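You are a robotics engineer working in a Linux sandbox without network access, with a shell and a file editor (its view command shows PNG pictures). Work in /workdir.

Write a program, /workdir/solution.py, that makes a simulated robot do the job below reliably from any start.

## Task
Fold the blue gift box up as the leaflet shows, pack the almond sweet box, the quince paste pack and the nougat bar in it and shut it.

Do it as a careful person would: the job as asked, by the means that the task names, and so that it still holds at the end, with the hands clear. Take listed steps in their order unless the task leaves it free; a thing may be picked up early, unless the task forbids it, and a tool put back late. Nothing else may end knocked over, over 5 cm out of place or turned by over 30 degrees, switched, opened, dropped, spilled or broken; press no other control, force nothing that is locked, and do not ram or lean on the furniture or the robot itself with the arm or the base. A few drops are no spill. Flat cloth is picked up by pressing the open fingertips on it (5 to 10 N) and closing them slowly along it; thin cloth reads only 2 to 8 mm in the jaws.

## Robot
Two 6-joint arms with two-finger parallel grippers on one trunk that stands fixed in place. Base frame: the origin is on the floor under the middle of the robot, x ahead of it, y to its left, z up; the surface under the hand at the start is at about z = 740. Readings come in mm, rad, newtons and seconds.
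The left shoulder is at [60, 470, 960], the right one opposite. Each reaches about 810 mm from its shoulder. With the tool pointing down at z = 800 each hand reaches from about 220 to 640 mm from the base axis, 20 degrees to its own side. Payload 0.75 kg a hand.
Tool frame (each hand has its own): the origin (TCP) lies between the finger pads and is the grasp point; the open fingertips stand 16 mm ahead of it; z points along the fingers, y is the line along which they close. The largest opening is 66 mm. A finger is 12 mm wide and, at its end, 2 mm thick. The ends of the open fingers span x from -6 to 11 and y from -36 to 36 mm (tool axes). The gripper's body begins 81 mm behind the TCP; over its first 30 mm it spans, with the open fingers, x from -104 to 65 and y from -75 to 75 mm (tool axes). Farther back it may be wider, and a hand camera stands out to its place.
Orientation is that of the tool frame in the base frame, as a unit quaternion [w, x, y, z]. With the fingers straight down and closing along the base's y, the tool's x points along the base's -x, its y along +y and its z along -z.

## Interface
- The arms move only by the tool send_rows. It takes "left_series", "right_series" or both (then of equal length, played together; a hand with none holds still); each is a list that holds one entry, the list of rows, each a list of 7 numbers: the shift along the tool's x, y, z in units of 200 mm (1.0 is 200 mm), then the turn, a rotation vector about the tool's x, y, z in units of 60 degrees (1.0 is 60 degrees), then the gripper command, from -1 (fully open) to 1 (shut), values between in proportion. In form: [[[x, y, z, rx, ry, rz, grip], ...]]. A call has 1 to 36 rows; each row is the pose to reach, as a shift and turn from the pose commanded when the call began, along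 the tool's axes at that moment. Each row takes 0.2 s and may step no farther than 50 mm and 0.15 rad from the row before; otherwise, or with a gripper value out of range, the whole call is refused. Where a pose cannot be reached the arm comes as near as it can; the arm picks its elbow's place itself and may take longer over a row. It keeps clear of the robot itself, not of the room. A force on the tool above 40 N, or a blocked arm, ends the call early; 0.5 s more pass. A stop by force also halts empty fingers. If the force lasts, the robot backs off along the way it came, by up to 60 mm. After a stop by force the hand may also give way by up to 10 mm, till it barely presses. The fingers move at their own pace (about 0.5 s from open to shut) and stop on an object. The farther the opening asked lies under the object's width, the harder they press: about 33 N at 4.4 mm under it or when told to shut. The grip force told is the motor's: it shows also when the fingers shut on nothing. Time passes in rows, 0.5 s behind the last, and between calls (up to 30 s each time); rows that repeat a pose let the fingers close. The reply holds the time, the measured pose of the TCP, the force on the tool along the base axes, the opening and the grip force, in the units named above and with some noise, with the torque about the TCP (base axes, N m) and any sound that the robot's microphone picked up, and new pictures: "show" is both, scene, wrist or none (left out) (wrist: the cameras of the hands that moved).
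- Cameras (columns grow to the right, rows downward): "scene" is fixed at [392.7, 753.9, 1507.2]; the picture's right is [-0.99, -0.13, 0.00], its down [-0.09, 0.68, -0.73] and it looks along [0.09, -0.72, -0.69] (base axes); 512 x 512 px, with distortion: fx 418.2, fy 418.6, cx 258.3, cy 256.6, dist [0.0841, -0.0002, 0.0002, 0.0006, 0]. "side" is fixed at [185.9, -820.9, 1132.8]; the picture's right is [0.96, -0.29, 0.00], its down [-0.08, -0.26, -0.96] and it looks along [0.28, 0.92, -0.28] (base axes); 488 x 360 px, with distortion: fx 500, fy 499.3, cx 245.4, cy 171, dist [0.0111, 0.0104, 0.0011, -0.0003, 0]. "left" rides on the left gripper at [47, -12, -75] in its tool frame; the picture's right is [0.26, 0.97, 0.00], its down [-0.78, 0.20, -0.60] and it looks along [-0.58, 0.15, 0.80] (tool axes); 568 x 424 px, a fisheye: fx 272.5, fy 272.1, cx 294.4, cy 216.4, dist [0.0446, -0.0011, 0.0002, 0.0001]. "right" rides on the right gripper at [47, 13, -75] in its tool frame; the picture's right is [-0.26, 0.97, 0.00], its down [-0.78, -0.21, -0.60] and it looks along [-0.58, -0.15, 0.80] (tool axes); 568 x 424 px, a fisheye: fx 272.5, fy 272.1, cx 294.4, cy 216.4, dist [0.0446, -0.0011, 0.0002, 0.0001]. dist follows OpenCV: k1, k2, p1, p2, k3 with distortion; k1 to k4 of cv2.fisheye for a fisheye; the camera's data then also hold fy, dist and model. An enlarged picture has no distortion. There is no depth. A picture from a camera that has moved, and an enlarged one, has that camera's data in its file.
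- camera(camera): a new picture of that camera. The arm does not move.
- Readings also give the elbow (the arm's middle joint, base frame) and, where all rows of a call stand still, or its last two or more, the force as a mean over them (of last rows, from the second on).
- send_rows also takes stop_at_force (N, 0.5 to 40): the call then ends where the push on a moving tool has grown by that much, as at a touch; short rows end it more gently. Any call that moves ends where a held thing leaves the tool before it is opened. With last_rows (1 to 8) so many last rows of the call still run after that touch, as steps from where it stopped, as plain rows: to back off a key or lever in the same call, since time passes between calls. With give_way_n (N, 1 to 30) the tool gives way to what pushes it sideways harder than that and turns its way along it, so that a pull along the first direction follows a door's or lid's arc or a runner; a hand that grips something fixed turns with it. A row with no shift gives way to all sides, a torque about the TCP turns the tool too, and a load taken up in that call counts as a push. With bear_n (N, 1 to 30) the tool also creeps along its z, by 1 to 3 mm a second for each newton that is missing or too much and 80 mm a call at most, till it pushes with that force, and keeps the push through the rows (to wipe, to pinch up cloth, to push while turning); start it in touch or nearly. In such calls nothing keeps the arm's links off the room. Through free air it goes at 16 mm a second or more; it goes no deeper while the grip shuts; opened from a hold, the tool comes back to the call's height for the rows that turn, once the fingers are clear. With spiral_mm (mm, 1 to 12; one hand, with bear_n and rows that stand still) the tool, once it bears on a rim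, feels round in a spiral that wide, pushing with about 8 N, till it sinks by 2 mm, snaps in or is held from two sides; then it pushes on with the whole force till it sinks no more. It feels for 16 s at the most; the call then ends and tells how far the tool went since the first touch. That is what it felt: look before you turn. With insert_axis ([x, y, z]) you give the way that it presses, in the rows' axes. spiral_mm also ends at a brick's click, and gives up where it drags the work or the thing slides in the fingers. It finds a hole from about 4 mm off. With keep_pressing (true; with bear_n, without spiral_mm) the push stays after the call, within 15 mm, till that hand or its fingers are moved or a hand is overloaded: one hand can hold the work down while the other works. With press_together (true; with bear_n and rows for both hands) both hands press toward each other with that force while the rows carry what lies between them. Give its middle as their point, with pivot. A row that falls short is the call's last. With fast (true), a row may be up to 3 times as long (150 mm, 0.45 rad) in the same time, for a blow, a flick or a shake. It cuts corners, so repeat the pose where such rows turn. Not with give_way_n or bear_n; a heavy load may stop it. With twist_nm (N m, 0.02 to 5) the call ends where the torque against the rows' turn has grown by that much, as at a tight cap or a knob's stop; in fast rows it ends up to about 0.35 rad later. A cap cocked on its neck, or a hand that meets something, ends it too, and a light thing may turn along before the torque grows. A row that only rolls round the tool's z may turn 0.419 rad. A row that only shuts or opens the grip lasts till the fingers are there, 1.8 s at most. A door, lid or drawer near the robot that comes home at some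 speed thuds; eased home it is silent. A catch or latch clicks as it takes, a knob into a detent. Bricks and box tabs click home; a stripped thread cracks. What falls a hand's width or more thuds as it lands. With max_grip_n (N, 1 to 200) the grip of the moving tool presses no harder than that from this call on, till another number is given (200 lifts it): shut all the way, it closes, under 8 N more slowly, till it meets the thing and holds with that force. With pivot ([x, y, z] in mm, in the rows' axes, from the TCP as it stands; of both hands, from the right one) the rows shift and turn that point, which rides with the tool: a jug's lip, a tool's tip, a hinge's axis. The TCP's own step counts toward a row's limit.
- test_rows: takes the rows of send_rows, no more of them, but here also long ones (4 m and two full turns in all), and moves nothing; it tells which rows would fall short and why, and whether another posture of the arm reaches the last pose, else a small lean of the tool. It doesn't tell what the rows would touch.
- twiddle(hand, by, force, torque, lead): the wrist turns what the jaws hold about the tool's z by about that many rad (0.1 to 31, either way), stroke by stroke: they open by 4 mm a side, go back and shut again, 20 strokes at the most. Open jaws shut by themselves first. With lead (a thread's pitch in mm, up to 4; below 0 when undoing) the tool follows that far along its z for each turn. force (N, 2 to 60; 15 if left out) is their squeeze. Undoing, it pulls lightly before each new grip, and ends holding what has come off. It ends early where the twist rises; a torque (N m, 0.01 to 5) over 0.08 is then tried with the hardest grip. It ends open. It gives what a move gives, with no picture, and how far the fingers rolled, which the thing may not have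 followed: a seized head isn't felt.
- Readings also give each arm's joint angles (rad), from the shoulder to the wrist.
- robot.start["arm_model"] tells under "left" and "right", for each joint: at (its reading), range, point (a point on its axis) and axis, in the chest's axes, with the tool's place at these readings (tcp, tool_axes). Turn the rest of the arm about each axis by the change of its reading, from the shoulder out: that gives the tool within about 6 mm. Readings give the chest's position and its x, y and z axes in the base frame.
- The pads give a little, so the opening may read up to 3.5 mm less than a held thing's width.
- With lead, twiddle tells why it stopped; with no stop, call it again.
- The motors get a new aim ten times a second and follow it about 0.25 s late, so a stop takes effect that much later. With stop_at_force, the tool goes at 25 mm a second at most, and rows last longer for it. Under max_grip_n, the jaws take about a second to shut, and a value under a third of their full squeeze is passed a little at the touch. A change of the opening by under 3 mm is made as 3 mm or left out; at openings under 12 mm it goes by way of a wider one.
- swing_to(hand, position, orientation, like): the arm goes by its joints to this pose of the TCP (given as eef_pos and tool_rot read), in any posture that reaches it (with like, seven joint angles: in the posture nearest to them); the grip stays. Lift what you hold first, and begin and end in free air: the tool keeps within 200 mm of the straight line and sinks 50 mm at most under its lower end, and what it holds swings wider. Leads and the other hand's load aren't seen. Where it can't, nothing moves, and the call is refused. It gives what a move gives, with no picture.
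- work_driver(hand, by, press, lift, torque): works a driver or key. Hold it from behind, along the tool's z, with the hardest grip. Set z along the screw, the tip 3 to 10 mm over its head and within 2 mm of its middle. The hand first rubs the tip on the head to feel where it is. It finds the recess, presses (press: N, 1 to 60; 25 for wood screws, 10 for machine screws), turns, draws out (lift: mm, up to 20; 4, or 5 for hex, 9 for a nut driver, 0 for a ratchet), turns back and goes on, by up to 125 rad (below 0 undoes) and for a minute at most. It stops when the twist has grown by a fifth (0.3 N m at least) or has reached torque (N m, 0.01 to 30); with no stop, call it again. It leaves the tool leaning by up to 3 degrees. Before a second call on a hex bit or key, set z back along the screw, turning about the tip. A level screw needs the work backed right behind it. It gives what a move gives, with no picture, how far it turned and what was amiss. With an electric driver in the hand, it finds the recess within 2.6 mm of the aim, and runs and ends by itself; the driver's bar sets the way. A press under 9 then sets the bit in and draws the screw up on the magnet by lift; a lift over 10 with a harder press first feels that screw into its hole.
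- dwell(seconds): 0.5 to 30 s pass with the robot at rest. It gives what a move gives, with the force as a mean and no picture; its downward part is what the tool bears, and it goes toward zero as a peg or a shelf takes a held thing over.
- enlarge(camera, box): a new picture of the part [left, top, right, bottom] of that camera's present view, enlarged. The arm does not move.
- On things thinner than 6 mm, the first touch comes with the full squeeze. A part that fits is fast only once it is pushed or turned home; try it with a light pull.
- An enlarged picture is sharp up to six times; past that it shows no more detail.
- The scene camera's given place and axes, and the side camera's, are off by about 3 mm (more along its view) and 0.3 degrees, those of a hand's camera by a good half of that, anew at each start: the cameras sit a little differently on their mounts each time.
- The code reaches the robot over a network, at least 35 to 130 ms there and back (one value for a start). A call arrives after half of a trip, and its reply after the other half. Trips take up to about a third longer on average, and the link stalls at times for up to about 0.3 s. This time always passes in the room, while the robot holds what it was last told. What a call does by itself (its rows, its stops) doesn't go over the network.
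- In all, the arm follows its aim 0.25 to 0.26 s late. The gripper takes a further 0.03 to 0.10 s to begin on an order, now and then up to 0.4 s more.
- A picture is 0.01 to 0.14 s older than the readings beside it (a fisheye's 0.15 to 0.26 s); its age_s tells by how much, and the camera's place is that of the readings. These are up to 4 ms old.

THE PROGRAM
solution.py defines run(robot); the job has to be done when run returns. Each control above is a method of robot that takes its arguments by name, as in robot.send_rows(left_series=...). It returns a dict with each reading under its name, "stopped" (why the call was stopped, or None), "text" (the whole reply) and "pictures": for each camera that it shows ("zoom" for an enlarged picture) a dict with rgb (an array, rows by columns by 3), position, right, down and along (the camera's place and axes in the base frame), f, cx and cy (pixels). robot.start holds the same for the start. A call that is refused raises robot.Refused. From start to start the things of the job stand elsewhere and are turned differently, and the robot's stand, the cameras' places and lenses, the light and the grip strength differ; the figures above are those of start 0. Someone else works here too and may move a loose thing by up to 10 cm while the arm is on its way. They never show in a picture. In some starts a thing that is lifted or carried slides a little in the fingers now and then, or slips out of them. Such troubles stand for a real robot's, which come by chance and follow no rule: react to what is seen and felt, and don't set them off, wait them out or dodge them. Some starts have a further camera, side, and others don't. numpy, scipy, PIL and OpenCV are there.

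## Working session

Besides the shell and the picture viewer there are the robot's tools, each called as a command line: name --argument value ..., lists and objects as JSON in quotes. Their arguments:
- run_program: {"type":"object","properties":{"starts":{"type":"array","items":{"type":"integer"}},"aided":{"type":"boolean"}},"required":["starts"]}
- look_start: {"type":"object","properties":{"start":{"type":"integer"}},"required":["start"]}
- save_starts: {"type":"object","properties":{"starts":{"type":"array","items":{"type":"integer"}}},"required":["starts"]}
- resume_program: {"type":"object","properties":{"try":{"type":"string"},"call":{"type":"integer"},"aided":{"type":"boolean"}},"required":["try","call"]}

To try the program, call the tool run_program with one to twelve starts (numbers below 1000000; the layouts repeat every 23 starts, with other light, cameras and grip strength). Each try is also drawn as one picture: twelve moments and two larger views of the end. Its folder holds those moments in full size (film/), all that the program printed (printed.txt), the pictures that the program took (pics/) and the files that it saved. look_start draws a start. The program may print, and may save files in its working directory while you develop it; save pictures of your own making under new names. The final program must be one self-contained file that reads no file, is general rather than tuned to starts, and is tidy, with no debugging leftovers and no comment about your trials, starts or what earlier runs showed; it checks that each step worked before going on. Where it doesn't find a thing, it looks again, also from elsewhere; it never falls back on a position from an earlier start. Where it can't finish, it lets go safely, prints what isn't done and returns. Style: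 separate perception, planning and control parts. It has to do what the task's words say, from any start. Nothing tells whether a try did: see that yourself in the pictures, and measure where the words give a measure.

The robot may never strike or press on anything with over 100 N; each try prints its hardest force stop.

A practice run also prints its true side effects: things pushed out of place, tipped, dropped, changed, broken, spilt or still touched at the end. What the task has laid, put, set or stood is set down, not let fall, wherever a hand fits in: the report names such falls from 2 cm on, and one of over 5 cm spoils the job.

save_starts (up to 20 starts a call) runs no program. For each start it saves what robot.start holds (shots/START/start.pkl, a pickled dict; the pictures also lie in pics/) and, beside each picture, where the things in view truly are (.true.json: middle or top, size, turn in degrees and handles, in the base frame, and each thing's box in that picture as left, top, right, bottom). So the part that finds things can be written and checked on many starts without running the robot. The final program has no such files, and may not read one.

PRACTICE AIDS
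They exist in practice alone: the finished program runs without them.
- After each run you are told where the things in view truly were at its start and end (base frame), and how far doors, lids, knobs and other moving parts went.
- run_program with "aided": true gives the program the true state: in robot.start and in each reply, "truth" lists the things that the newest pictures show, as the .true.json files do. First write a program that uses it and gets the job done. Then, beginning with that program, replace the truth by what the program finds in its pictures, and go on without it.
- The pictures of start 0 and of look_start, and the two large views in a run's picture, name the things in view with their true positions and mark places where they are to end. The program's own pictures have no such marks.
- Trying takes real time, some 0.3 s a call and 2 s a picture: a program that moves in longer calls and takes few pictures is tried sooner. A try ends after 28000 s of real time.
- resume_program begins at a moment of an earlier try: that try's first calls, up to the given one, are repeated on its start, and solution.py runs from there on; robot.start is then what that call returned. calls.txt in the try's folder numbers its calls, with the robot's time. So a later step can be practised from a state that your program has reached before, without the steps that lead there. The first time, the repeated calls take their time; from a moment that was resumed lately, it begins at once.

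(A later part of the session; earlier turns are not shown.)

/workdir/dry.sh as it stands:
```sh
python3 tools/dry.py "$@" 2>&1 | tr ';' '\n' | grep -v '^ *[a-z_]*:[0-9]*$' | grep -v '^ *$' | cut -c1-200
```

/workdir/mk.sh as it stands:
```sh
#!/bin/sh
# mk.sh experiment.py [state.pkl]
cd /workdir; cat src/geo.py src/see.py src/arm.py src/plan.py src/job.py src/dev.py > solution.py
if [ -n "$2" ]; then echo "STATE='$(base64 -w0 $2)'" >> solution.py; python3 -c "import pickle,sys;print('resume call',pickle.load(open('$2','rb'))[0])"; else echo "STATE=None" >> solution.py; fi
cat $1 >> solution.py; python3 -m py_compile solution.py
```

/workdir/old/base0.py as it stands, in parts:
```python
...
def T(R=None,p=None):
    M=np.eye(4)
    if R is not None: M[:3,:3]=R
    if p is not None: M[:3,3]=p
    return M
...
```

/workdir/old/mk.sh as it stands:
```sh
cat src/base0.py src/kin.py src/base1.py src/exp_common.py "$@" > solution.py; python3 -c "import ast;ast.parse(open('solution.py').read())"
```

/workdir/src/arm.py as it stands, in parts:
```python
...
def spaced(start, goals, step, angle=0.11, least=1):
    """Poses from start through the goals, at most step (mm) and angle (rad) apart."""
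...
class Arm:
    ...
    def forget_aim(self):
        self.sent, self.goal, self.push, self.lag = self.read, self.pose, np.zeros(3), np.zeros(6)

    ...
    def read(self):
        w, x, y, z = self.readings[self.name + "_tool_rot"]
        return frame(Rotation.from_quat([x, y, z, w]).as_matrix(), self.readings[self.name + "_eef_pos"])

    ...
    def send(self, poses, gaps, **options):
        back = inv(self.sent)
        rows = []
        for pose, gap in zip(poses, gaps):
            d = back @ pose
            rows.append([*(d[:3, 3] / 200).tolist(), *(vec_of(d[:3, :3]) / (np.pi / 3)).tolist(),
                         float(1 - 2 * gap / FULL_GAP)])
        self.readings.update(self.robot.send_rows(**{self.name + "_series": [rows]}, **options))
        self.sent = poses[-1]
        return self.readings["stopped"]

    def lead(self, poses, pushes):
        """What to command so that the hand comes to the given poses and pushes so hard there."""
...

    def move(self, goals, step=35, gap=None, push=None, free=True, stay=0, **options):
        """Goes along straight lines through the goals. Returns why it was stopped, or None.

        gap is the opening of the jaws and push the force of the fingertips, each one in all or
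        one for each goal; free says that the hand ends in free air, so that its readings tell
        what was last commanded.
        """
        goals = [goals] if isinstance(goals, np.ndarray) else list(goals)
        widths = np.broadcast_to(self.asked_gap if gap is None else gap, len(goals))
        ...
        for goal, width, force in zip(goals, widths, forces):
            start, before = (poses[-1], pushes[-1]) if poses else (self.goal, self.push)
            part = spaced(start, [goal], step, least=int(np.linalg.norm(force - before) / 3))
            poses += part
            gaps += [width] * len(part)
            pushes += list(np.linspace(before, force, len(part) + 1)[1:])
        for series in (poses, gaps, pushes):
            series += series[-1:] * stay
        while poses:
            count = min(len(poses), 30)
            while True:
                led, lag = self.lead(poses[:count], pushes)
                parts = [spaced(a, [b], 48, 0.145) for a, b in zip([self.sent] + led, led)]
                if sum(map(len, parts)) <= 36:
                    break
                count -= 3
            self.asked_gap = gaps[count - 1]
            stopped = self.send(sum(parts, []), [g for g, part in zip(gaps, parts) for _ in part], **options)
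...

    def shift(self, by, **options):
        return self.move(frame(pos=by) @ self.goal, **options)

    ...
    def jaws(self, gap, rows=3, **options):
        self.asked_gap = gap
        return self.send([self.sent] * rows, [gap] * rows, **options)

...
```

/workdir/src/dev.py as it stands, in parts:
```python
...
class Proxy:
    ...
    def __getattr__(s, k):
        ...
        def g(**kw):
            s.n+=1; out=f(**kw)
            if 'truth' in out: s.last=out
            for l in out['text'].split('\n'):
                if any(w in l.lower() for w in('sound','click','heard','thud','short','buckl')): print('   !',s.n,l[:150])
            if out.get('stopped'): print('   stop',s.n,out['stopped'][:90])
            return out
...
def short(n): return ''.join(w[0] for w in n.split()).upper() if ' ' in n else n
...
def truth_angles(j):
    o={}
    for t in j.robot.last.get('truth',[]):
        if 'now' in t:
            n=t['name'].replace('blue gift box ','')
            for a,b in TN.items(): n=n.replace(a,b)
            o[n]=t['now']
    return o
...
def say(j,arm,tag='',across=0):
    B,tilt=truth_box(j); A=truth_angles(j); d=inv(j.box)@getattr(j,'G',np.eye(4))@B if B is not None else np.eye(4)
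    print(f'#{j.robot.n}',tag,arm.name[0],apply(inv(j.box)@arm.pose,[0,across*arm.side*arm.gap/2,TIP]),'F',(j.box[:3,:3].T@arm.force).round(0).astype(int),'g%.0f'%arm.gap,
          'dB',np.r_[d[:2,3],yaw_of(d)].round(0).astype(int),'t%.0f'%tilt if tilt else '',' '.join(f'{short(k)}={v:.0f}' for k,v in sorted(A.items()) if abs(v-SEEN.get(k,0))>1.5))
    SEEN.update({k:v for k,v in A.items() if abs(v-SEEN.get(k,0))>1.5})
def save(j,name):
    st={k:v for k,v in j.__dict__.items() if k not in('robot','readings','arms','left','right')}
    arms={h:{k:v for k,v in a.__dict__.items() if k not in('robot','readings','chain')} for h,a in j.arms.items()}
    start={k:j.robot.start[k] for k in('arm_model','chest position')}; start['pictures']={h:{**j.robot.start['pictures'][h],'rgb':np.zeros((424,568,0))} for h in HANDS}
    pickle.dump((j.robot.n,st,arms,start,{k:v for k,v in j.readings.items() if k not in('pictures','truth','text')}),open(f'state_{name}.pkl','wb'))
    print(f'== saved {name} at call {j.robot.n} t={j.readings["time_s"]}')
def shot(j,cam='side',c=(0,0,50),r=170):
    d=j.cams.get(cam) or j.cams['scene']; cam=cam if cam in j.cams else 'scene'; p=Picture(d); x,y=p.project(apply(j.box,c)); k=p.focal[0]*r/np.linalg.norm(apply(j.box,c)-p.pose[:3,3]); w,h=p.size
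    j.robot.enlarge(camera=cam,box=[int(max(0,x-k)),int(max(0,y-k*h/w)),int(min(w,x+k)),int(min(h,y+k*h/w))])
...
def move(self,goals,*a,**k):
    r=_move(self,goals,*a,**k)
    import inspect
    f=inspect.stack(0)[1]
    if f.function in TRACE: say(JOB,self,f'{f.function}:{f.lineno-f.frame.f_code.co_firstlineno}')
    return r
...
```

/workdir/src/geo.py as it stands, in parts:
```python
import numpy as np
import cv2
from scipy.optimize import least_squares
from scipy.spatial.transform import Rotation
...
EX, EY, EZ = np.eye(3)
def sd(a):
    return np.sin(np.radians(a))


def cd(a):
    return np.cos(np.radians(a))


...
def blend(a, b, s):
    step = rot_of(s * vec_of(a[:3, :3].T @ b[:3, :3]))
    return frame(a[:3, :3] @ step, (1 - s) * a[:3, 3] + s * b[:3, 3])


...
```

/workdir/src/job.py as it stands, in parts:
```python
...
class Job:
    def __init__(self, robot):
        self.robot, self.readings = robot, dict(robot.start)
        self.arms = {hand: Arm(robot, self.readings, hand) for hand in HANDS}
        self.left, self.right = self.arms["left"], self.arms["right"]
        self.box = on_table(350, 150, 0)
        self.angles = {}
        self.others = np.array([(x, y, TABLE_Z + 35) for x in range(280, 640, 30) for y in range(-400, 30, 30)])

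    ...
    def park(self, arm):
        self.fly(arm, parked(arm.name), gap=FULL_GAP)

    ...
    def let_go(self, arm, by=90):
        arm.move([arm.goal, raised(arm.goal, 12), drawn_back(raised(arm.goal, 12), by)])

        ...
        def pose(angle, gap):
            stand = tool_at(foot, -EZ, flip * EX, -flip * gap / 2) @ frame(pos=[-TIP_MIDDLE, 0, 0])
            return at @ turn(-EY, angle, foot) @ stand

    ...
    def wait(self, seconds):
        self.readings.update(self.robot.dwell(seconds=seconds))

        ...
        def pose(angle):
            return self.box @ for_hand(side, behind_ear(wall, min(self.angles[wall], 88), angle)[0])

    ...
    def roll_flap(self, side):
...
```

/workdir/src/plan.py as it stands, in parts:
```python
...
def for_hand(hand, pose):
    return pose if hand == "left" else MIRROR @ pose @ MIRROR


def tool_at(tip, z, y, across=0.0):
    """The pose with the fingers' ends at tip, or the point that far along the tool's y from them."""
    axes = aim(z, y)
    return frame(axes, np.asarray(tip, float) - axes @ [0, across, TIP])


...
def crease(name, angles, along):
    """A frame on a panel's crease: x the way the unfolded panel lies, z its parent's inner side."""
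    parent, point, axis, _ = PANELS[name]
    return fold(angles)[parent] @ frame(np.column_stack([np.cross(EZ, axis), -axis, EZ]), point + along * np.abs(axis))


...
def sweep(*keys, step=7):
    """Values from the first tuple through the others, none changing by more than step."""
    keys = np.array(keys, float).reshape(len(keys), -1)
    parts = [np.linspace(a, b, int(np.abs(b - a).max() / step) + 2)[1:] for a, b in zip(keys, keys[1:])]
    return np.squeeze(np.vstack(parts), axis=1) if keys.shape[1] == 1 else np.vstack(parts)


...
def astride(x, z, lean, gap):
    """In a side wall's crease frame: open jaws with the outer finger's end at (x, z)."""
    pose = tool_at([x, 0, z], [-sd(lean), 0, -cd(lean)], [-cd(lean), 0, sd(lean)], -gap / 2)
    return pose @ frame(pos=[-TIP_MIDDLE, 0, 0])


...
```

```bash
cd /workdir; sed -i "s/out\['stopped'\]\[:90\]/out['stopped'][:170]/" src/dev.py; cat > x/e21.py <<'E'
def experiment(j):
    L,R=j.left,j.right
    at=crease("left outer", {}, -5)
    def P(*k): return j.box@for_hand('right',at@astride(*k))
    def through(*keys,**o):
        way=sweep(*keys,step=6); L.move([P(*k) for k in way],gap=way[:,3],step=10,**o); say(j,L,str(keys[-1]))
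    say(j,R,'R0')
    try: R.jaws(0,rows=6,bear_n=18,keep_pressing=True,insert_axis=(-R.pose[2,:3]).tolist())
    except Exception as e: print('refused',e)
    say(j,R,'R1')
    through((150, 60, 50, 66), (135, 18, 65, 66))
    through((135, 18, 65, 66), (98, 18, 65, 66), (58, 37, 65, 66), (16, 43, 65, 66))
    def C(cx,cz,lean,gap,over):
        # inner finger's face through the corner (cx,cz), its end 'over' beyond it
        tip=np.array([cx,cz])-over*np.array([sd(lean),cd(lean)]); o=tip+gap*np.array([cd(lean),-sd(lean)])
        return o[0],o[1],lean,gap
    through((16,43,65,66),C(-1,80,65,52,9))
    through(C(-1,80,65,52,9),C(-1,73,65,52,9))
    L.move(P(*C(-1,71,65,52,9)),push=-10*EZ,stay=1); say(j,L,'touch')
    for x,z,f in((-4,70,15),(-7,67,20),(-9,65,24)):
        L.move(P(*C(x,z,65,52,9)),push=-f*EZ+5*j.box[:3,1],stay=1); say(j,L,f'press{f}')
    j.wait(5); say(j,L,'wait'); say(j,R,'R'); shot(j,'scene'); save(j,'pressed')
    for a,over in((50,20),(35,28),(25,34),(15,38),(8,40),(0,42)):
        gap=9.5*cd(a)+(over+9.5*sd(a))/cd(a)*sd(a)
        L.move(P(*C(-7.5,64.5,a,gap+2,over)),gap=gap+2,push=-(8+a/4)*EZ,stay=1,step=4); say(j,L,f'lean{a}')
    L.jaws(0,rows=5); say(j,L,'pinch')
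    L.move(P(12,24,0,40),gap=40,stay=3); say(j,L,'open2'); say(j,R,'R')
E
sh mk.sh x/e21.py runs/040_start0/state_lifted.pkl; BOARD=-20 sh dry.sh | grep DRY | grep -v RI
```

```text
resume call 177
```

resume_program --try "040_start0" --call 177 --aided true

```text
start 0: the program ran to its end; ended at 475 s after 19 calls; force stops 0; side effects: sweet box is still touched; sweet box right inner is still touched; picture: runs/043_start0/film.png
truly, at the start (base frame, mm): blue gift box middle [377.0, 130.0, 741.0], turned -90.0 degrees; almond sweet box middle [588.0, -241.0, 761.0], turned -126.0 degrees; blue gift box inside top [381.0, 130.0, 743.0], turned -90.0 degrees; quince paste pack middle [520.0, -186.0, 761.0], turned -135.0 degrees; nougat bar middle [457.0, -137.0, 762.0], turned -125.0 degrees; blue gift box front wall middle [289.0, 129.0, 741.0], turned to 0.0 degrees (shut 90.0, open 0.0); blue gift box left front ear middle [289.0, 239.0, 741.0], turned to -0.0 degrees (shut 90.0, open 0.0); blue gift box left outer wall middle [376.0, 250.0, 741.0], turned to -0.0 degrees (shut 90.0, open 0.0); blue gift box right front ear middle [291.0, 19.0, 741.0], turned to -0.0 degrees (shut 90.0, open 0.0); blue gift box back wall middle [465.0, 131.0, 741.0], turned to -0.0 degrees (shut 90.0, open 0.0); blue gift box right outer wall middle [378.0, 10.0, 741.0], turned to -0.0 degrees (shut 90.0, open 0.0); blue gift box left wall top middle [375.0, 285.0, 741.0], turned to 0.0 degrees (shut 90.0, open 0.0); blue gift box left back ear middle [462.0, 241.0, 741.0], turned to 0.0 degrees (shut 90.0, open 0.0); blue gift box right wall top middle [378.0, -25.0, 741.0], turned to 0.0 degrees (shut 90.0, open 0.0); blue gift box right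 back ear middle [464.0, 21.0, 741.0], turned to 0.0 degrees (shut 90.0, open 0.0); blue gift box left inner wall middle [375.0, 319.0, 741.0], turned to 0.0 degrees (shut 90.0, open 0.0)
truly, at the end (base frame, mm): blue gift box middle [370.0, 213.0, 741.0], turned 68.0 degrees; almond sweet box middle [588.0, -241.0, 761.0], turned -126.0 degrees; blue gift box inside top [366.0, 214.0, 743.0], turned 68.0 degrees; quince paste pack middle [520.0, -186.0, 761.0], turned -135.0 degrees; nougat bar middle [457.0, -137.0, 762.0], turned -125.0 degrees; blue gift box right inner wall middle [396.0, 279.0, 783.0], turned to 113.1 degrees (shut 90.0, open 0.0); blue gift box right outer wall middle [403.0, 296.0, 773.0], turned to 88.4 degrees (shut 90.0, open 0.0); blue gift box right front ear middle [432.0, 280.0, 773.0], turned to 89.7 degrees (shut 90.0, open 0.0); blue gift box right wall top middle [402.0, 295.0, 807.0], turned to 39.4 degrees (shut 90.0, open 0.0); blue gift box right back ear middle [373.0, 303.0, 771.0], turned to 89.4 degrees (shut 90.0, open 0.0); blue gift box left outer wall middle [325.0, 102.0, 742.0], turned to 0.2 degrees (shut 90.0, open 0.0); blue gift box left front ear middle [399.0, 89.0, 771.0], turned to -38.8 degrees (shut 90.0, open 0.0); blue gift box front wall middle [424.0, 191.0, 773.0], turned to 87.0 degrees (shut 90.0, open 0.0); blue gift box left wall top middle [312.0, 69.0, 742.0], turned to -0.5 degrees (shut 90.0, open 0.0); blue gift box left back ear middle [264.0, 143.0, 772.0], turned to -41.0 degrees (shut 90.0, open 0.0); blue gift box back wall middle [318.0, 234.0, 773.0], turned to 91.4 degrees (shut 90.0, open 0.0)
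truly, parts that move: blue gift box front wall turns from 90 (shut) to 0 (open) degrees: 0 at the start, 0 to 93.2 on the way, 87 at the end; blue gift box left front ear turns from 90 (shut) to 0 (open) degrees: -0 at the start, -38.9 to -0 on the way, -38.8 at the end; blue gift box left outer wall turns from 90 (shut) to 0 (open) degrees: -0 at the start, -0 to 0.2 on the way, 0.2 at the end; blue gift box right front ear turns from 90 (shut) to 0 (open) degrees: -0 at the start, -46.2 to 152.2 on the way, 89.7 at the end; blue gift box back wall turns from 90 (shut) to 0 (open) degrees: -0 at the start, -0 to 91.8 on the way, 91.4 at the end; blue gift box right outer wall turns from 90 (shut) to 0 (open) degrees: -0 at the start, -0 to 90.4 on the way, 88.4 at the end; blue gift box left wall top turns from 90 (shut) to 0 (open) degrees: 0 at the start, -0.5 to 0 on the way, -0.5 at the end; blue gift box left back ear turns from 90 (shut) to 0 (open) degrees: 0 at the start, -41.1 to 0 on the way, -41 at the end
#177 R0 r [-17.9  60.9   5.8] F [ 0  0 31] g0 dB [0 0 0]  back=82 front=87 LBE=-41 LFE=-39 LI=22 RFE=91 RI=28 RO=41
#178 R1 r [-17.7  61.7   6.1] F [ -3 -12  22] g0 dB [0 0 0]  
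#179 (135, 18, 65, 66) l [  -7.8 -208.    48.7] F [4 4 3] g66 dB [1 1 0]  
#180 (16, 43, 65, 66) l [ -7.7 -91.5  73.8] F [-4 -2 -5] g66 dB [1 1 0]  RBE=89 RI=32 RO=84 RR=3
#181 (np.float64(12.81937952718652), np.float64(29.068430718427905), 65, 52) l [ -9.2 -89.3  57.1] F [5 0 6] g52 dB [1 1 0]  RI=71 RO=75 RR=13
#182 (np.float64(12.81937952718652), np.float64(22.068430718427905), 65, 52) l [ -9.  -89.   49.1] F [2 2 5] g52 dB [1 1 0]  RI=89 RO=74
#183 touch l [ -8.1 -90.3  41.2] F [ 1  2 14] g54 dB [1 1 0]  RI=103
#184 press15 l [ -8.3 -79.2  39.5] F [-4  1 10] g54 dB [1 1 0]  back=85 RBE=111 RO=83 RR=11
#185 press20 l [ -8.4 -78.   37.8] F [-8 -2 18] g55 dB [1 1 0]  RBE=114
#186 press24 l [ -8.6 -77.6  36.9] F [-4  0 25] g56 dB [1 1 0]  back=87 RI=105 RO=85
#187 wait l [ -8.3 -77.2  35.4] F [-4  0 22] g56 dB [1 1 0]  back=88 RBE=112 RI=108
#187 R r [-17.6  62.9   5.8] F [-2 -9 21] g0 dB [1 1 0]  
== saved pressed at call 188 t=461.6
#189 lean50 l [ -8.2 -74.5  41. ] F [-3  0 29] g42 dB [1 1 0]  back=92 RBE=118 RI=115 RO=90 RR=5
#190 lean35 l [ -8.5 -75.1  43.6] F [-5  3 13] g36 dB [0 2 0]  RBE=110 RI=118 RR=9
   stop 191 stopped in row 3 (left hand): the held thing left the tool; the commanded pose is now the measured one
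#191 lean25 l [  2.7 -75.3  17.8] F [1 1 0] g28 dB [0 2 0]  RBE=90 RI=135 RR=22
   stop 192 stopped in row 4 (left hand): the held thing left the tool; the commanded pose is now the measured one
#192 lean15 l [  2.4 -78.8  16.4] F [ 1  0 -2] g22 dB [0 2 0]  RI=128 RR=39
   stop 193 stopped in row 4 (left hand): the held thing left the tool; the commanded pose is now the measured one
#193 lean8 l [  0.9 -80.5  15.2] F [ 0  2 -3] g17 dB [0 2 0]  RI=125 RR=46
   stop 194 stopped in row 4 (left hand): the held thing left the tool; the commanded pose is now the measured one
#194 lean0 l [  0.6 -81.8  15.4] F [-1  0  0] g12 dB [0 2 0]  RI=122 RR=53
#195 pinch l [  0.4 -83.3  15.4] F [-1  0  0] g8 dB [0 2 0]  RR=58
#196 open2 l [ -7.8 -78.   25.7] F [ 0  0 -3] g40 dB [0 2 0]  RI=113 RO=88 RR=39
#196 R r [-17.1  63.7   6. ] F [-1 -9 20] g0 dB [0 2 0]
```

```bash
cd /workdir
grep -n "def parts" -A22 tools/lib.py | cut -c1-220
cat > x/e22.py <<'E'
def experiment(j):
    L,R=j.left,j.right
    def P(u,z,tilt,v=-85):
        y=L.goal[:3,1]; y=j.box[:3,:3].T@y; y=np.sign(y[1])*EY
        return j.box@tool_at([u,v,z],[sd(tilt),0,-cd(tilt)],y)
    say(j,L,'start')
    L.jaws(14,rows=4); say(j,L,'g14')
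    j.let_go(R); j.park(R)
    L.move([P(15,22,15),P(34,24,30),P(36,22,41)],step=8,stay=2); say(j,L,'tilted'); shot(j,'side')
    L.jaws(0,rows=6,max_grip_n=5); say(j,L,'5N')
    for z,f in((16,3),(12,5),(9,8),(8,14),(8,20),(8,26)):
        L.move(P(36,z,41),push=-f*EZ,stay=2,step=2); say(j,L,f'down{z},{f}'); print(np.degrees(np.arccos(-L.pose[2,2])).round(1),L.readings['left_moment'])
    shot(j,'side'); shot(j,'scene')
E
sh mk.sh x/e22.py runs/040_start0/state_pinched.pkl; BOARD=-20 sh dry.sh | grep DRY
```

```text
21:def parts(gap,hand):
22-    s=SIDE[hand]; cy=(-25,0) if s>0 else (0,25)
23-    return {'f+':_F+[0,gap/2,0],'f-':_F*[1,-1,1]-[0,gap/2,0],'rail':_box((-22,22),(-76,76),(-96,-72)),'cam':_box((35,58),cy,(-95,-72)),'hous':_box((-125,-70),(-22,22),(-135,-90)),'wrist':_W}
24-def poly_d(o,P):
25-    a=o; b=np.roll(o,-1,0); d=b-a; t=np.clip(((P[:,None]-a)*d).sum(-1)/np.maximum((d*d).sum(-1),1e-9),0,1)
26-    dist=np.linalg.norm(P[:,None]-a-t[...,None]*d,axis=-1).min(1)
27-    c=((a[:,1]>P[:,None,1])!=(b[:,1]>P[:,None,1]))&(P[:,None,0]<a[:,0]+(P[:,None,1]-a[:,1])*d[:,0]/np.where(d[:,1]==0,1e-9,d[:,1]))
28-    return np.where(c.sum(1)%2==1,0,dist)
29-def short(n): return ''.join(w[0] for w in n.split()).upper() if ' ' in n else n
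30-def clear(hand,P,gap,angles,B,other=None,lim=12):
31-    """P in box frame. other=(hand,P,gap)"""
32-    out=[]; F=fold(angles); W=B@P; q=CH[hand].posture(W); ok=CH[hand].reaches(W,q); pts=CH[hand].links(q)[1]
33-    G={k:apply(P,v) for k,v in parts(gap,hand).items()}
34-    G['fore']=apply(inv(B),np.array([pts[2]*s+pts[4]*(1-s) for s in np.linspace(0,1,15)]))
35-    for k,X in G.items():
36-        r=32 if k=='fore' else 0
37-        if X[:,2].min()-r<lim: out.append('%s/table %.0f'%(k,X[:,2].min()-r))
38-        Xw=apply(B,X); d=np.linalg.norm(np.stack([np.maximum(Xw[:,0]-PLAT[0],0),np.maximum(Xw[:,2]-PLAT[1],0)]),axis=0).min()-r
39-        if d<25: out.append('%s/plat %.0f'%(k,d))
40-        for n,(_,_,_,o) in PANELS.items():
41-            L=apply(inv(F[n]),X); near=(np.abs(L[:,2]-1.5)<lim+2+r)&(L[:,:2]>o.min(0)-lim-r).all(1)&(L[:,:2]<o.max(0)+lim+r).all(1)
42-            if near.any():
43-                L=L[near]; d=np.hypot(poly_d(o,L[:,:2]),L[:,2]-1.5).min()-1.5-r
resume call 189
    DRY ['jaws:2', 'experiment:6'] left rail/RI 4
    DRY ['experiment:8'] left rail/RI 1
    DRY ['jaws:2', 'experiment:9'] left rail/RI 2
    DRY ['experiment:11'] left rail/RI 1
   DRY ['experiment:11'] left rail/RI 1 | left hous/table 11
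   DRY ['experiment:11'] left rail/RI 1 | left hous/table 6 | left wrist/front 6
   DRY ['experiment:11'] left rail/RI 2 | left hous/table 7 | left wrist/front 8
   DRY ['experiment:11'] left rail/RI 1 | left hous/table 4 | left wrist/front 4
   DRY ['experiment:11'] left rail/RI 2 | left hous/table 7 | left wrist/front 8
```

resume_program --try "040_start0" --call 189 --aided true

```text
start 0: the program ran to its end; ended at 494 s after 14 calls; force stops 2, the hardest at 41 N; side effects: sweet box is still touched; sweet box right side is still touched; sweet box right inner is still touched; sweet box front is still touched; picture: runs/044_start0/film.png
truly, at the start (base frame, mm): blue gift box middle [377.0, 130.0, 741.0], turned -90.0 degrees; almond sweet box middle [588.0, -241.0, 761.0], turned -126.0 degrees; blue gift box inside top [381.0, 130.0, 743.0], turned -90.0 degrees; quince paste pack middle [520.0, -186.0, 761.0], turned -135.0 degrees; nougat bar middle [457.0, -137.0, 762.0], turned -125.0 degrees; blue gift box front wall middle [289.0, 129.0, 741.0], turned to 0.0 degrees (shut 90.0, open 0.0); blue gift box left front ear middle [289.0, 239.0, 741.0], turned to -0.0 degrees (shut 90.0, open 0.0); blue gift box left outer wall middle [376.0, 250.0, 741.0], turned to -0.0 degrees (shut 90.0, open 0.0); blue gift box right front ear middle [291.0, 19.0, 741.0], turned to -0.0 degrees (shut 90.0, open 0.0); blue gift box back wall middle [465.0, 131.0, 741.0], turned to -0.0 degrees (shut 90.0, open 0.0); blue gift box right outer wall middle [378.0, 10.0, 741.0], turned to -0.0 degrees (shut 90.0, open 0.0); blue gift box left wall top middle [375.0, 285.0, 741.0], turned to 0.0 degrees (shut 90.0, open 0.0); blue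 gift box left back ear middle [462.0, 241.0, 741.0], turned to 0.0 degrees (shut 90.0, open 0.0); blue gift box right wall top middle [378.0, -25.0, 741.0], turned to 0.0 degrees (shut 90.0, open 0.0); blue gift box right back ear middle [464.0, 21.0, 741.0], turned to 0.0 degrees (shut 90.0, open 0.0); blue gift box left inner wall middle [375.0, 319.0, 741.0], turned to 0.0 degrees (shut 90.0, open 0.0)
truly, at the end (base frame, mm): blue gift box middle [347.0, 224.0, 750.0], turned 74.0 degrees; almond sweet box middle [588.0, -241.0, 761.0], turned -126.0 degrees; blue gift box inside top [343.0, 225.0, 752.0], turned 74.0 degrees; quince paste pack middle [520.0, -186.0, 761.0], turned -135.0 degrees; nougat bar middle [457.0, -137.0, 762.0], turned -125.0 degrees; blue gift box right outer wall middle [375.0, 308.0, 781.0], turned to 90.4 degrees (shut 90.0, open 0.0); blue gift box right inner wall middle [374.0, 302.0, 785.0], turned to 119.2 degrees (shut 90.0, open 0.0); blue gift box right wall top middle [379.0, 304.0, 814.0], turned to 60.4 degrees (shut 90.0, open 0.0); blue gift box right back ear middle [340.0, 314.0, 788.0], turned to 90.0 degrees (shut 90.0, open 0.0); blue gift box front wall middle [410.0, 207.0, 772.0], turned to 81.1 degrees (shut 90.0, open 0.0); blue gift box back wall middle [293.0, 239.0, 790.0], turned to 82.3 degrees (shut 90.0, open 0.0); blue gift box right lid wing middle [297.0, 343.0, 870.0], turned to 0.1 degrees (shut 90.0, open 0.0); blue gift box lid middle [270.0, 246.0, 871.0], turned to -27.9 degrees (shut 90.0, open 0.0); blue gift box left front ear middle [390.0, 100.0, 769.0], turned to -24.8 degrees (shut 90.0, open 0.0); blue gift box left outer wall middle [315.0, 109.0, 751.0], turned to -0.5 degrees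 (shut 90.0, open 0.0); blue gift box left back ear middle [250.0, 144.0, 790.0], turned to -40.8 degrees (shut 90.0, open 0.0)
truly, parts that move: blue gift box front wall turns from 90 (shut) to 0 (open) degrees: 0 at the start, 0 to 86.9 on the way, 81.1 at the end; blue gift box left front ear turns from 90 (shut) to 0 (open) degrees: -0 at the start, -38.8 to -0 on the way, -24.8 at the end; blue gift box left outer wall turns from 90 (shut) to 0 (open) degrees: -0 at the start, -0.5 to 0.1 on the way, -0.5 at the end; blue gift box right front ear turns from 90 (shut) to 0 (open) degrees: -0 at the start, -0 to 90 on the way, 90 at the end; blue gift box back wall turns from 90 (shut) to 0 (open) degrees: -0 at the start, -0 to 82.4 on the way, 82.3 at the end; blue gift box right outer wall turns from 90 (shut) to 0 (open) degrees: -0 at the start, -0 to 90.4 on the way, 90.4 at the end; blue gift box left wall top turns from 90 (shut) to 0 (open) degrees: 0 at the start, -0.5 to 0 on the way, -0.5 at the end; blue gift box left back ear turns from 90 (shut) to 0 (open) degrees: 0 at the start, -41 to 0 on the way, -40.8 at the end
#189 start l [ -8.8 -85.9  21.5] F [3 0 7] g8 dB [-1  0 -1]  back=82 front=87 LBE=-41 LFE=-39 RBE=90 RFE=90 RI=120 RO=90 RR=59
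#190 g14 l [ -9.4 -85.4  21.7] F [-2  0  2] g13 dB [-1 -2 -1]  RR=54
#193 tilted l [ 28.2 -85.4  29.7] F [ 3 -2 15] g13 dB [34 -2  2] t8 front=84 lid=-29
#195 5N l [ 28.3 -85.1  29.4] F [ 0  0 13] g12 dB [34 -1  3] t8 LFE=-35
#196 down16,3 l [ 28.7 -85.5  28. ] F [ 2 -3 33] g11 dB [34 -1  3] t8 RR=57
39.1 [-1.38, -0.97, 0.03]
#197 down12,5 l [ 28.7 -85.5  27.8] F [ 2 -2 37] g10 dB [33  0  3] t8 LFE=-33
39.1 [-1.41, -0.81, 0.09]
   stop 198 stopped in row 2 (left hand): the force on the tool passed its limit at 40 N (the readings are from after the stop); the commanded pose is now the measured one
#198 down9,8 l [ 28.4 -85.6  28.2] F [0 0 4] g10 dB [32  0  3] t8 RR=58
39.1 [-0.18, -0.23, -0.03]
#199 down8,14 l [ 28.4 -85.4  12.3] F [ 0 -1 25] g10 dB [26  1  6] t9 front=82 LFE=-25 RR=60
38.9 [-0.57, -0.76, -0.02]
#200 down8,20 l [ 28.8 -85.3  11.6] F [ 0 -1 31] g10 dB [26  1  6] t9 
39.0 [-0.82, -1.16, -0.02]
   stop 201 stopped in row 4 (left hand): the force on the tool passed its limit at 41 N (the readings are from after the stop); the commanded pose is now the measured one
#201 down8,26 l [ 29.2 -85.2  11.9] F [ 0 -1  4] g10 dB [26  1  6] t8 
39.1 [-0.15, -0.29, -0.04]
```

```bash
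cd /workdir; cat > x/e22.py <<'E'
def experiment(j):
    L,R=j.left,j.right
    def P(u,z,tilt,v=-85.5):
        y=L.goal[:3,1]; y=j.box[:3,:3].T@y; y=np.sign(y[1])*EY
        return j.box@tool_at([u,v,z],[sd(tilt),0,-cd(tilt)],y)
    R.forget_aim(); R.jaws(0,rows=10,bear_n=18,keep_pressing=True); say(j,R,'hold')
    L.move(P(-8,22,0,-78),gap=26,stay=2); say(j,L,'g26')
    L.move([P(15,22,15,-78),P(36,24,30,-78),P(40,24,41,-78)],step=8,stay=2); say(j,L,'tilted')
    L.move(P(40,22,41),gap=11,stay=4); say(j,L,'g11'); print(L.readings['left_grasp_force'])
    for z,f in((18,0),(14,3),(11,5),(9,8),(8,14),(8,20)):
        s=L.move(P(40,z,41),push=-f*EZ,stay=2,step=2); say(j,L,f'down{z},{f}'); print(np.degrees(np.arccos(-L.pose[2,2])).round(1),L.readings['left_moment'])
        if s: break
    shot(j,'side'); shot(j,'scene')
    L.move(P(40,24,41),stay=1); L.jaws(30); say(j,L,'open')
E
sh mk.sh x/e22.py runs/040_start0/state_pinched.pkl; BOARD=-20 sh dry.sh | grep DRY | sed 's/left rail.RI [0-9]//' | grep '/'
```

```text
resume call 189
   DRY ['experiment:10']  | left hous/table 12
   DRY ['experiment:10']  | left hous/table 11 | left wrist/front 9
   DRY ['experiment:10']  | left hous/table 6 | left wrist/front 5
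   DRY ['experiment:10']  | left hous/table 9 | left wrist/front 8
   DRY ['experiment:10']  | left hous/table 5 | left wrist/front 4
```

resume_program --try "040_start0" --call 189 --aided true

```text
start 0: the program ran to its end; ended at 484 s after 11 calls; force stops 0; side effects: sweet box is still touched; sweet box right inner is still touched; picture: runs/045_start0/film.png
truly, at the start (base frame, mm): blue gift box middle [377.0, 130.0, 741.0], turned -90.0 degrees; almond sweet box middle [588.0, -241.0, 761.0], turned -126.0 degrees; blue gift box inside top [381.0, 130.0, 743.0], turned -90.0 degrees; quince paste pack middle [520.0, -186.0, 761.0], turned -135.0 degrees; nougat bar middle [457.0, -137.0, 762.0], turned -125.0 degrees; blue gift box front wall middle [289.0, 129.0, 741.0], turned to 0.0 degrees (shut 90.0, open 0.0); blue gift box left front ear middle [289.0, 239.0, 741.0], turned to -0.0 degrees (shut 90.0, open 0.0); blue gift box left outer wall middle [376.0, 250.0, 741.0], turned to -0.0 degrees (shut 90.0, open 0.0); blue gift box right front ear middle [291.0, 19.0, 741.0], turned to -0.0 degrees (shut 90.0, open 0.0); blue gift box back wall middle [465.0, 131.0, 741.0], turned to -0.0 degrees (shut 90.0, open 0.0); blue gift box right outer wall middle [378.0, 10.0, 741.0], turned to -0.0 degrees (shut 90.0, open 0.0); blue gift box left wall top middle [375.0, 285.0, 741.0], turned to 0.0 degrees (shut 90.0, open 0.0); blue gift box left back ear middle [462.0, 241.0, 741.0], turned to 0.0 degrees (shut 90.0, open 0.0); blue gift box right wall top middle [378.0, -25.0, 741.0], turned to 0.0 degrees (shut 90.0, open 0.0); blue gift box right back ear middle [464.0, 21.0, 741.0], turned to 0.0 degrees (shut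 90.0, open 0.0); blue gift box left inner wall middle [375.0, 319.0, 741.0], turned to 0.0 degrees (shut 90.0, open 0.0)
truly, at the end (base frame, mm): blue gift box middle [364.0, 221.0, 741.0], turned 74.0 degrees; almond sweet box middle [588.0, -241.0, 761.0], turned -126.0 degrees; blue gift box inside top [361.0, 222.0, 743.0], turned 74.0 degrees; quince paste pack middle [520.0, -186.0, 761.0], turned -135.0 degrees; nougat bar middle [457.0, -137.0, 762.0], turned -125.0 degrees; blue gift box right outer wall middle [389.0, 306.0, 773.0], turned to 89.5 degrees (shut 90.0, open 0.0); blue gift box right inner wall middle [385.0, 293.0, 779.0], turned to 114.0 degrees (shut 90.0, open 0.0); blue gift box right back ear middle [353.0, 313.0, 775.0], turned to 89.4 degrees (shut 90.0, open 0.0); blue gift box right wall top middle [388.0, 304.0, 807.0], turned to 49.6 degrees (shut 90.0, open 0.0); blue gift box front wall middle [420.0, 205.0, 773.0], turned to 86.9 degrees (shut 90.0, open 0.0); blue gift box left outer wall middle [332.0, 106.0, 742.0], turned to 0.8 degrees (shut 90.0, open 0.0); blue gift box left front ear middle [407.0, 101.0, 771.0], turned to -38.8 degrees (shut 90.0, open 0.0); blue gift box back wall middle [306.0, 238.0, 773.0], turned to 82.4 degrees (shut 90.0, open 0.0); blue gift box left back ear middle [262.0, 142.0, 769.0], turned to -41.0 degrees (shut 90.0, open 0.0); blue gift box right lid wing middle [298.0, 344.0, 849.0], turned to 0.1 degrees (shut 90.0, open 0.0); blue gift box left wall top middle [322.0, 72.0, 742.0], turned to -0.5 degrees (shut 90.0, open 0.0)
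truly, parts that move: blue gift box front wall turns from 90 (shut) to 0 (open) degrees: 0 at the start, 0 to 86.9 on the way, 86.9 at the end; blue gift box left front ear turns from 90 (shut) to 0 (open) degrees: -0 at the start, -38.8 to -0 on the way, -38.8 at the end; blue gift box left outer wall turns from 90 (shut) to 0 (open) degrees: -0 at the start, -0 to 1.1 on the way, 0.8 at the end; blue gift box right front ear turns from 90 (shut) to 0 (open) degrees: -0 at the start, -0 to 90.3 on the way, 89.5 at the end; blue gift box back wall turns from 90 (shut) to 0 (open) degrees: -0 at the start, -0 to 82.4 on the way, 82.4 at the end; blue gift box right outer wall turns from 90 (shut) to 0 (open) degrees: -0 at the start, -0 to 90.4 on the way, 89.5 at the end; blue gift box left wall top turns from 90 (shut) to 0 (open) degrees: 0 at the start, -0.5 to 0 on the way, -0.5 at the end; blue gift box left back ear turns from 90 (shut) to 0 (open) degrees: 0 at the start, -41 to 0 on the way, -41 at the end
   ! 190 right hand out of reach, approached as far as the arm can: row 10 (row 10: joint 2 at its end (1 is at the shoulder); short by 0.0 mm and 0.0 rad)
#190 hold r [-20.3  31.6   6.4] F [ 1 17 12] g0 dB [-1 -3 -1]  back=82 front=87 LBE=-41 LFE=-39 RBE=90 RFE=90 RI=120 RO=90 RR=60
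#191 g26 l [ -8.1 -81.2  20.8] F [ 4 -3  0] g25 dB [-2 -4  0]  RI=113 RR=48
#192 tilted l [ 38.5 -78.6  24.1] F [ 5 -1  3] g25 dB [10 -3  7]  RI=115 RR=46
   stop 193 stopped in row 5 (left hand): the held thing left the tool; the commanded pose is now the measured one
#193 g11 l [ 42.  -84.4  20.4] F [1 1 0] g15 dB [10 -3  7]  RI=119 RR=57
0.6
#194 down18,0 l [ 39.6 -85.1  20.1] F [ 8 -1  5] g12 dB [ 9 -3  6]  
41.3 [0.02, -0.01, 0.14]
#195 down14,3 l [ 39.8 -85.7  13.8] F [ 1 -1  4] g11 dB [ 9 -3  6]  RR=59
41.0 [0.0, 0.13, 0.01]
   stop 196 stopped in row 4 (left hand): the held thing left the tool; the commanded pose is now the measured one
#196 down11,5 l [ 39.5 -85.8  12.6] F [ 0 -1  2] g11 dB [ 9 -3  6]  
40.9 [-0.17, -0.43, -0.03]
#200 open l [ 40.1 -84.6  25.3] F [-7  1 -4] g31 dB [ 9 -3  6]  RI=114 RR=50
```

```bash
cd /workdir; python3 - <<'E'
s=open('src/arm.py').read()
old=s[s.index("        while poses:\n"):s.index("    def shift(")]
new='''        slips = 0
        while poses:
            count = min(len(poses), 30)
            while True:
                led, lag = self.lead(poses[:count], pushes)
                parts = [spaced(a, [b], 48, 0.145) for a, b in zip([self.sent] + led, led)]
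                if sum(map(len, parts)) <= 36:
                    break
                count -= 3
            self.asked_gap = gaps[count - 1]
            stopped = self.send(sum(parts, []), [g for g, part in zip(gaps, parts) for _ in part], **options)
            if stopped:
                # Card that yields between the jaws is reported as a thing that has left them.
                slips += 1
                if carrying or slips > 8 or "left the tool" not in stopped:
                    self.forget_aim()
                    return stopped
                row = int(re.search(r"row (\\d+)", stopped).group(1))
                count = int(np.searchsorted(np.cumsum([len(part) for part in parts]), row))
            else:
                self.goal, self.push, self.lag = poses[count - 1], pushes[count - 1], lag
                if free and push is None:
                    self.sent = blend(self.sent, self.chain.pose(self.q - lag), 0.7)
            poses, gaps, pushes = poses[count:], gaps[count:], pushes[count:]
        return None

    def press_again(self):
        """A stop takes back the commands of both hands: this one takes up its push again."""
        self.sent = self.read
        if self.push.any():
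            push, self.push = self.push, np.zeros(3)
            self.move(self.goal, push=push)

'''
s=s.replace(old,new)
s=s.replace("push=None, free=True, stay=0, **options","push=None, free=True, stay=0, carrying=False, **options")
s=s.replace('''        self.sent = poses[-1]
        return self.readings["stopped"]
''','''        stopped = self.readings["stopped"]
        self.sent = self.read if stopped else poses[-1]
        if stopped:
            push, self.push = self.push, np.zeros(3)
            self.other.press_again()
            self.push = push
        return stopped
''')
open('src/arm.py','w').write(s)
s=open('src/geo.py').read(); s=s.replace("import numpy as np\nimport cv2\n","import re\n\nimport cv2\nimport numpy as np\n"); open('src/geo.py','w').write(s)
s=open('src/job.py').read(); s=s.replace('''self.arms["left"], self.arms["right"]
''','''self.arms["left"], self.arms["right"]
        self.left.other, self.right.other = self.right, self.left
''',1); open('src/job.py','w').write(s)
s=open('src/dev.py').read(); s=s.replace("not in('robot','readings','chain')","not in('robot','readings','chain','other')").replace("out['stopped'][:170]","out['stopped'][11:75]"); open('src/dev.py','w').write(s)
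E
cat > x/e23.py <<'E'
def experiment(j):
    L,R=j.left,j.right
    at=crease("left outer", {}, -5)
    def A(*k): return j.box@for_hand('right',at@astride(*k))
    def P(u,z,tilt,v=-85.5):
        y=L.goal[:3,1]; y=j.box[:3,:3].T@y; y=np.sign(y[1])*EY
        return j.box@tool_at([u,v,z],[sd(tilt),0,-cd(tilt)],y)
    j.roll_flap('right'); say(j,L,'rolled')
    L.move(A(2.5,20,0,10),gap=0,stay=5); say(j,L,'pinch'); say(j,R,'R'); save(j,'pinched')
    L.move(P(-8,22,0,-78),gap=26,stay=2); say(j,L,'g26')
    L.move([P(15,22,15,-78),P(36,24,30,-78),P(40,24,41,-78)],step=8,stay=2); say(j,L,'tilted')
    L.move(P(40,22,41),gap=11,stay=4); say(j,L,'g11'); save(j,'tilted')
    for z,f in((14,0),(11,4),(9,8),(8,14),(8,20)):
        s=L.move(P(40,z,41),push=-f*EZ,stay=2,step=2); say(j,L,f'down{z},{f}'); print(L.readings['left_moment'])
        if s: break
    shot(j,'side'); shot(j,'scene')
    L.move(P(40,24,41),stay=1); L.jaws(30); say(j,L,'open')
E
sh mk.sh x/e23.py runs/040_start0/state_lifted.pkl; BOARD=-20 sh dry.sh | sed 's/left [a-z]*.RI [-0-9]*//g' | grep -i 'error\|/'
```

```text
resume call 177
   DRY ['experiment:13']  | left hous/table 9 | left wrist/front 8
   DRY ['experiment:13']  | left hous/table 9 | left wrist/front 7
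   DRY ['experiment:13']  | left hous/table 5 | left wrist/front 4
   DRY ['experiment:13']  | left hous/table 9 | left wrist/front 8
```

resume_program --try "040_start0" --call 177 --aided true

```text
start 0: the program ran to its end; ended at 482 s after 26 calls; force stops 0; side effects: sweet box is still touched; sweet box right inner is still touched; picture: runs/046_start0/film.png
truly, at the start (base frame, mm): blue gift box middle [377.0, 130.0, 741.0], turned -90.0 degrees; almond sweet box middle [588.0, -241.0, 761.0], turned -126.0 degrees; blue gift box inside top [381.0, 130.0, 743.0], turned -90.0 degrees; quince paste pack middle [520.0, -186.0, 761.0], turned -135.0 degrees; nougat bar middle [457.0, -137.0, 762.0], turned -125.0 degrees; blue gift box front wall middle [289.0, 129.0, 741.0], turned to 0.0 degrees (shut 90.0, open 0.0); blue gift box left front ear middle [289.0, 239.0, 741.0], turned to -0.0 degrees (shut 90.0, open 0.0); blue gift box left outer wall middle [376.0, 250.0, 741.0], turned to -0.0 degrees (shut 90.0, open 0.0); blue gift box right front ear middle [291.0, 19.0, 741.0], turned to -0.0 degrees (shut 90.0, open 0.0); blue gift box back wall middle [465.0, 131.0, 741.0], turned to -0.0 degrees (shut 90.0, open 0.0); blue gift box right outer wall middle [378.0, 10.0, 741.0], turned to -0.0 degrees (shut 90.0, open 0.0); blue gift box left wall top middle [375.0, 285.0, 741.0], turned to 0.0 degrees (shut 90.0, open 0.0); blue gift box left back ear middle [462.0, 241.0, 741.0], turned to 0.0 degrees (shut 90.0, open 0.0); blue gift box right wall top middle [378.0, -25.0, 741.0], turned to 0.0 degrees (shut 90.0, open 0.0); blue gift box right back ear middle [464.0, 21.0, 741.0], turned to 0.0 degrees (shut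 90.0, open 0.0); blue gift box left inner wall middle [375.0, 319.0, 741.0], turned to 0.0 degrees (shut 90.0, open 0.0)
truly, at the end (base frame, mm): blue gift box middle [370.0, 215.0, 741.0], turned 68.0 degrees; almond sweet box middle [588.0, -241.0, 761.0], turned -126.0 degrees; blue gift box inside top [367.0, 217.0, 743.0], turned 68.0 degrees; quince paste pack middle [520.0, -186.0, 761.0], turned -135.0 degrees; nougat bar middle [457.0, -137.0, 762.0], turned -125.0 degrees; blue gift box right back ear middle [369.0, 307.0, 775.0], turned to 89.4 degrees (shut 90.0, open 0.0); blue gift box right outer wall middle [404.0, 297.0, 773.0], turned to 89.3 degrees (shut 90.0, open 0.0); blue gift box right inner wall middle [399.0, 285.0, 779.0], turned to 110.0 degrees (shut 90.0, open 0.0); blue gift box right wall top middle [403.0, 295.0, 807.0], turned to 55.1 degrees (shut 90.0, open 0.0); blue gift box left outer wall middle [326.0, 104.0, 742.0], turned to 0.1 degrees (shut 90.0, open 0.0); blue gift box right front ear middle [433.0, 282.0, 773.0], turned to 89.4 degrees (shut 90.0, open 0.0); blue gift box left front ear middle [400.0, 91.0, 771.0], turned to -38.8 degrees (shut 90.0, open 0.0); blue gift box front wall middle [425.0, 193.0, 773.0], turned to 86.4 degrees (shut 90.0, open 0.0); blue gift box left wall top middle [313.0, 71.0, 742.0], turned to -0.5 degrees (shut 90.0, open 0.0); blue gift box back wall middle [314.0, 238.0, 773.0], turned to 82.5 degrees (shut 90.0, open 0.0); blue gift box right lid wing middle [318.0, 344.0, 849.0], turned to 0.1 degrees (shut 90.0, open 0.0)
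truly, parts that move: blue gift box front wall turns from 90 (shut) to 0 (open) degrees: 0 at the start, 0 to 86.9 on the way, 86.4 at the end; blue gift box left front ear turns from 90 (shut) to 0 (open) degrees: -0 at the start, -38.8 to -0 on the way, -38.8 at the end; blue gift box left outer wall turns from 90 (shut) to 0 (open) degrees: -0 at the start, -0 to 0.1 on the way, 0.1 at the end; blue gift box right front ear turns from 90 (shut) to 0 (open) degrees: -0 at the start, -0 to 90.9 on the way, 89.4 at the end; blue gift box back wall turns from 90 (shut) to 0 (open) degrees: -0 at the start, -0 to 82.5 on the way, 82.5 at the end; blue gift box right outer wall turns from 90 (shut) to 0 (open) degrees: -0 at the start, -0 to 90.4 on the way, 89.3 at the end; blue gift box left wall top turns from 90 (shut) to 0 (open) degrees: 0 at the start, -0.5 to 0 on the way, -0.5 at the end; blue gift box left back ear turns from 90 (shut) to 0 (open) degrees: 0 at the start, -41 to 0 on the way, -41 at the end
   stop 184 row 2 (left hand): the held thing left the tool; the commanded p
#186 rolled l [ -7.  -79.7  20.3] F [-6  2 -2] g20 dB [ 0  2 -1]  back=82 front=87 LBE=-41 LFE=-39 RBE=90 RFE=90 RI=124 RO=90 RR=43
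#187 pinch l [ -6.6 -83.5  20.2] F [-6  4 -2] g8 dB [ 0  2 -1]  RI=122 RR=58
#187 R r [-16.7  64.1   6.3] F [-1 -8 20] g0 dB [ 0  2 -1]  
== saved pinched at call 187 t=459.7
#188 g26 l [-10.3 -76.9  24.6] F [ 2  1 -3] g26 dB [ 0  2 -1]  RI=116 RR=44
#189 tilted l [ 37.4 -77.7  24.4] F [6 1 2] g26 dB [ 0  2 -1]  RI=121 RR=41
   stop 190 row 4 (left hand): the held thing left the tool; the commanded p
#192 g11 l [ 39.3 -83.3  22.4] F [-2  1  2] g11 dB [1 1 0]  RR=55
== saved tilted at call 192 t=468.2
   stop 193 row 3 (left hand): the held thing left the tool; the commanded p
#195 down14,0 l [ 39.4 -84.5  16.3] F [6 0 4] g11 dB [1 0 0]  RR=57
[-0.07, 0.11, 0.02]
#196 down11,4 l [ 37.8 -84.6  12.2] F [8 0 9] g11 dB [1 0 0]  
[-0.22, -0.53, 0.08]
#197 down9,8 l [ 37.  -84.5  11.2] F [ 3  2 15] g11 dB [1 0 0]  RI=115 RR=63
[-0.25, -0.78, -0.05]
#198 down8,14 l [ 36.4 -84.8  10.1] F [ 3  1 24] g11 dB [1 0 0]  RI=109 RR=70
[-0.55, -1.36, -0.01]
#199 down8,20 l [ 36.1 -84.8   9.7] F [ 3  0 31] g11 dB [0 0 0]  
[-0.81, -1.78, -0.14]
#203 open l [ 40.9 -85.1  26.1] F [-7  1 -4] g30 dB [1 0 0]  RR=55
```

```bash
cd /workdir; cat > x/e24.py <<'E'
def experiment(j):
    L,R=j.left,j.right
    def P(u,z,tilt,v=-85.5):
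        y=L.goal[:3,1]; y=j.box[:3,:3].T@y; y=np.sign(y[1])*EY
        return j.box@tool_at([u,v,z],[sd(tilt),0,-cd(tilt)],y)
    def ang(): a=truth_angles(j); print({short(k):v for k,v in a.items() if 'right' in k and 'wing' not in k})
    L.move(P(40,12,41),stay=1,step=3)
    L.move(P(40,9,41),push=-12*EZ,stay=2,step=2); say(j,L,'down12'); ang()
    L.jaws(0,rows=6,max_grip_n=8); say(j,L,'8N'); ang()
    for z,f in((8,16),(7,22)):
        s=L.move(P(40,z,41),push=-f*EZ,stay=2,step=2); say(j,L,f'down{z},{f}'); print(L.readings['left_moment']); ang()
    L.jaws(0,rows=6,max_grip_n=200); say(j,L,'33N'); ang()
    L.jaws(14,rows=4); say(j,L,'g14'); ang()
    L.move(P(40,24,41),stay=1); L.jaws(30); say(j,L,'open'); ang()
E
sh mk.sh x/e24.py runs/046_start0/state_tilted.pkl; BOARD=-20 sh dry.sh | grep -i 'error'
```

```text
resume call 192
```

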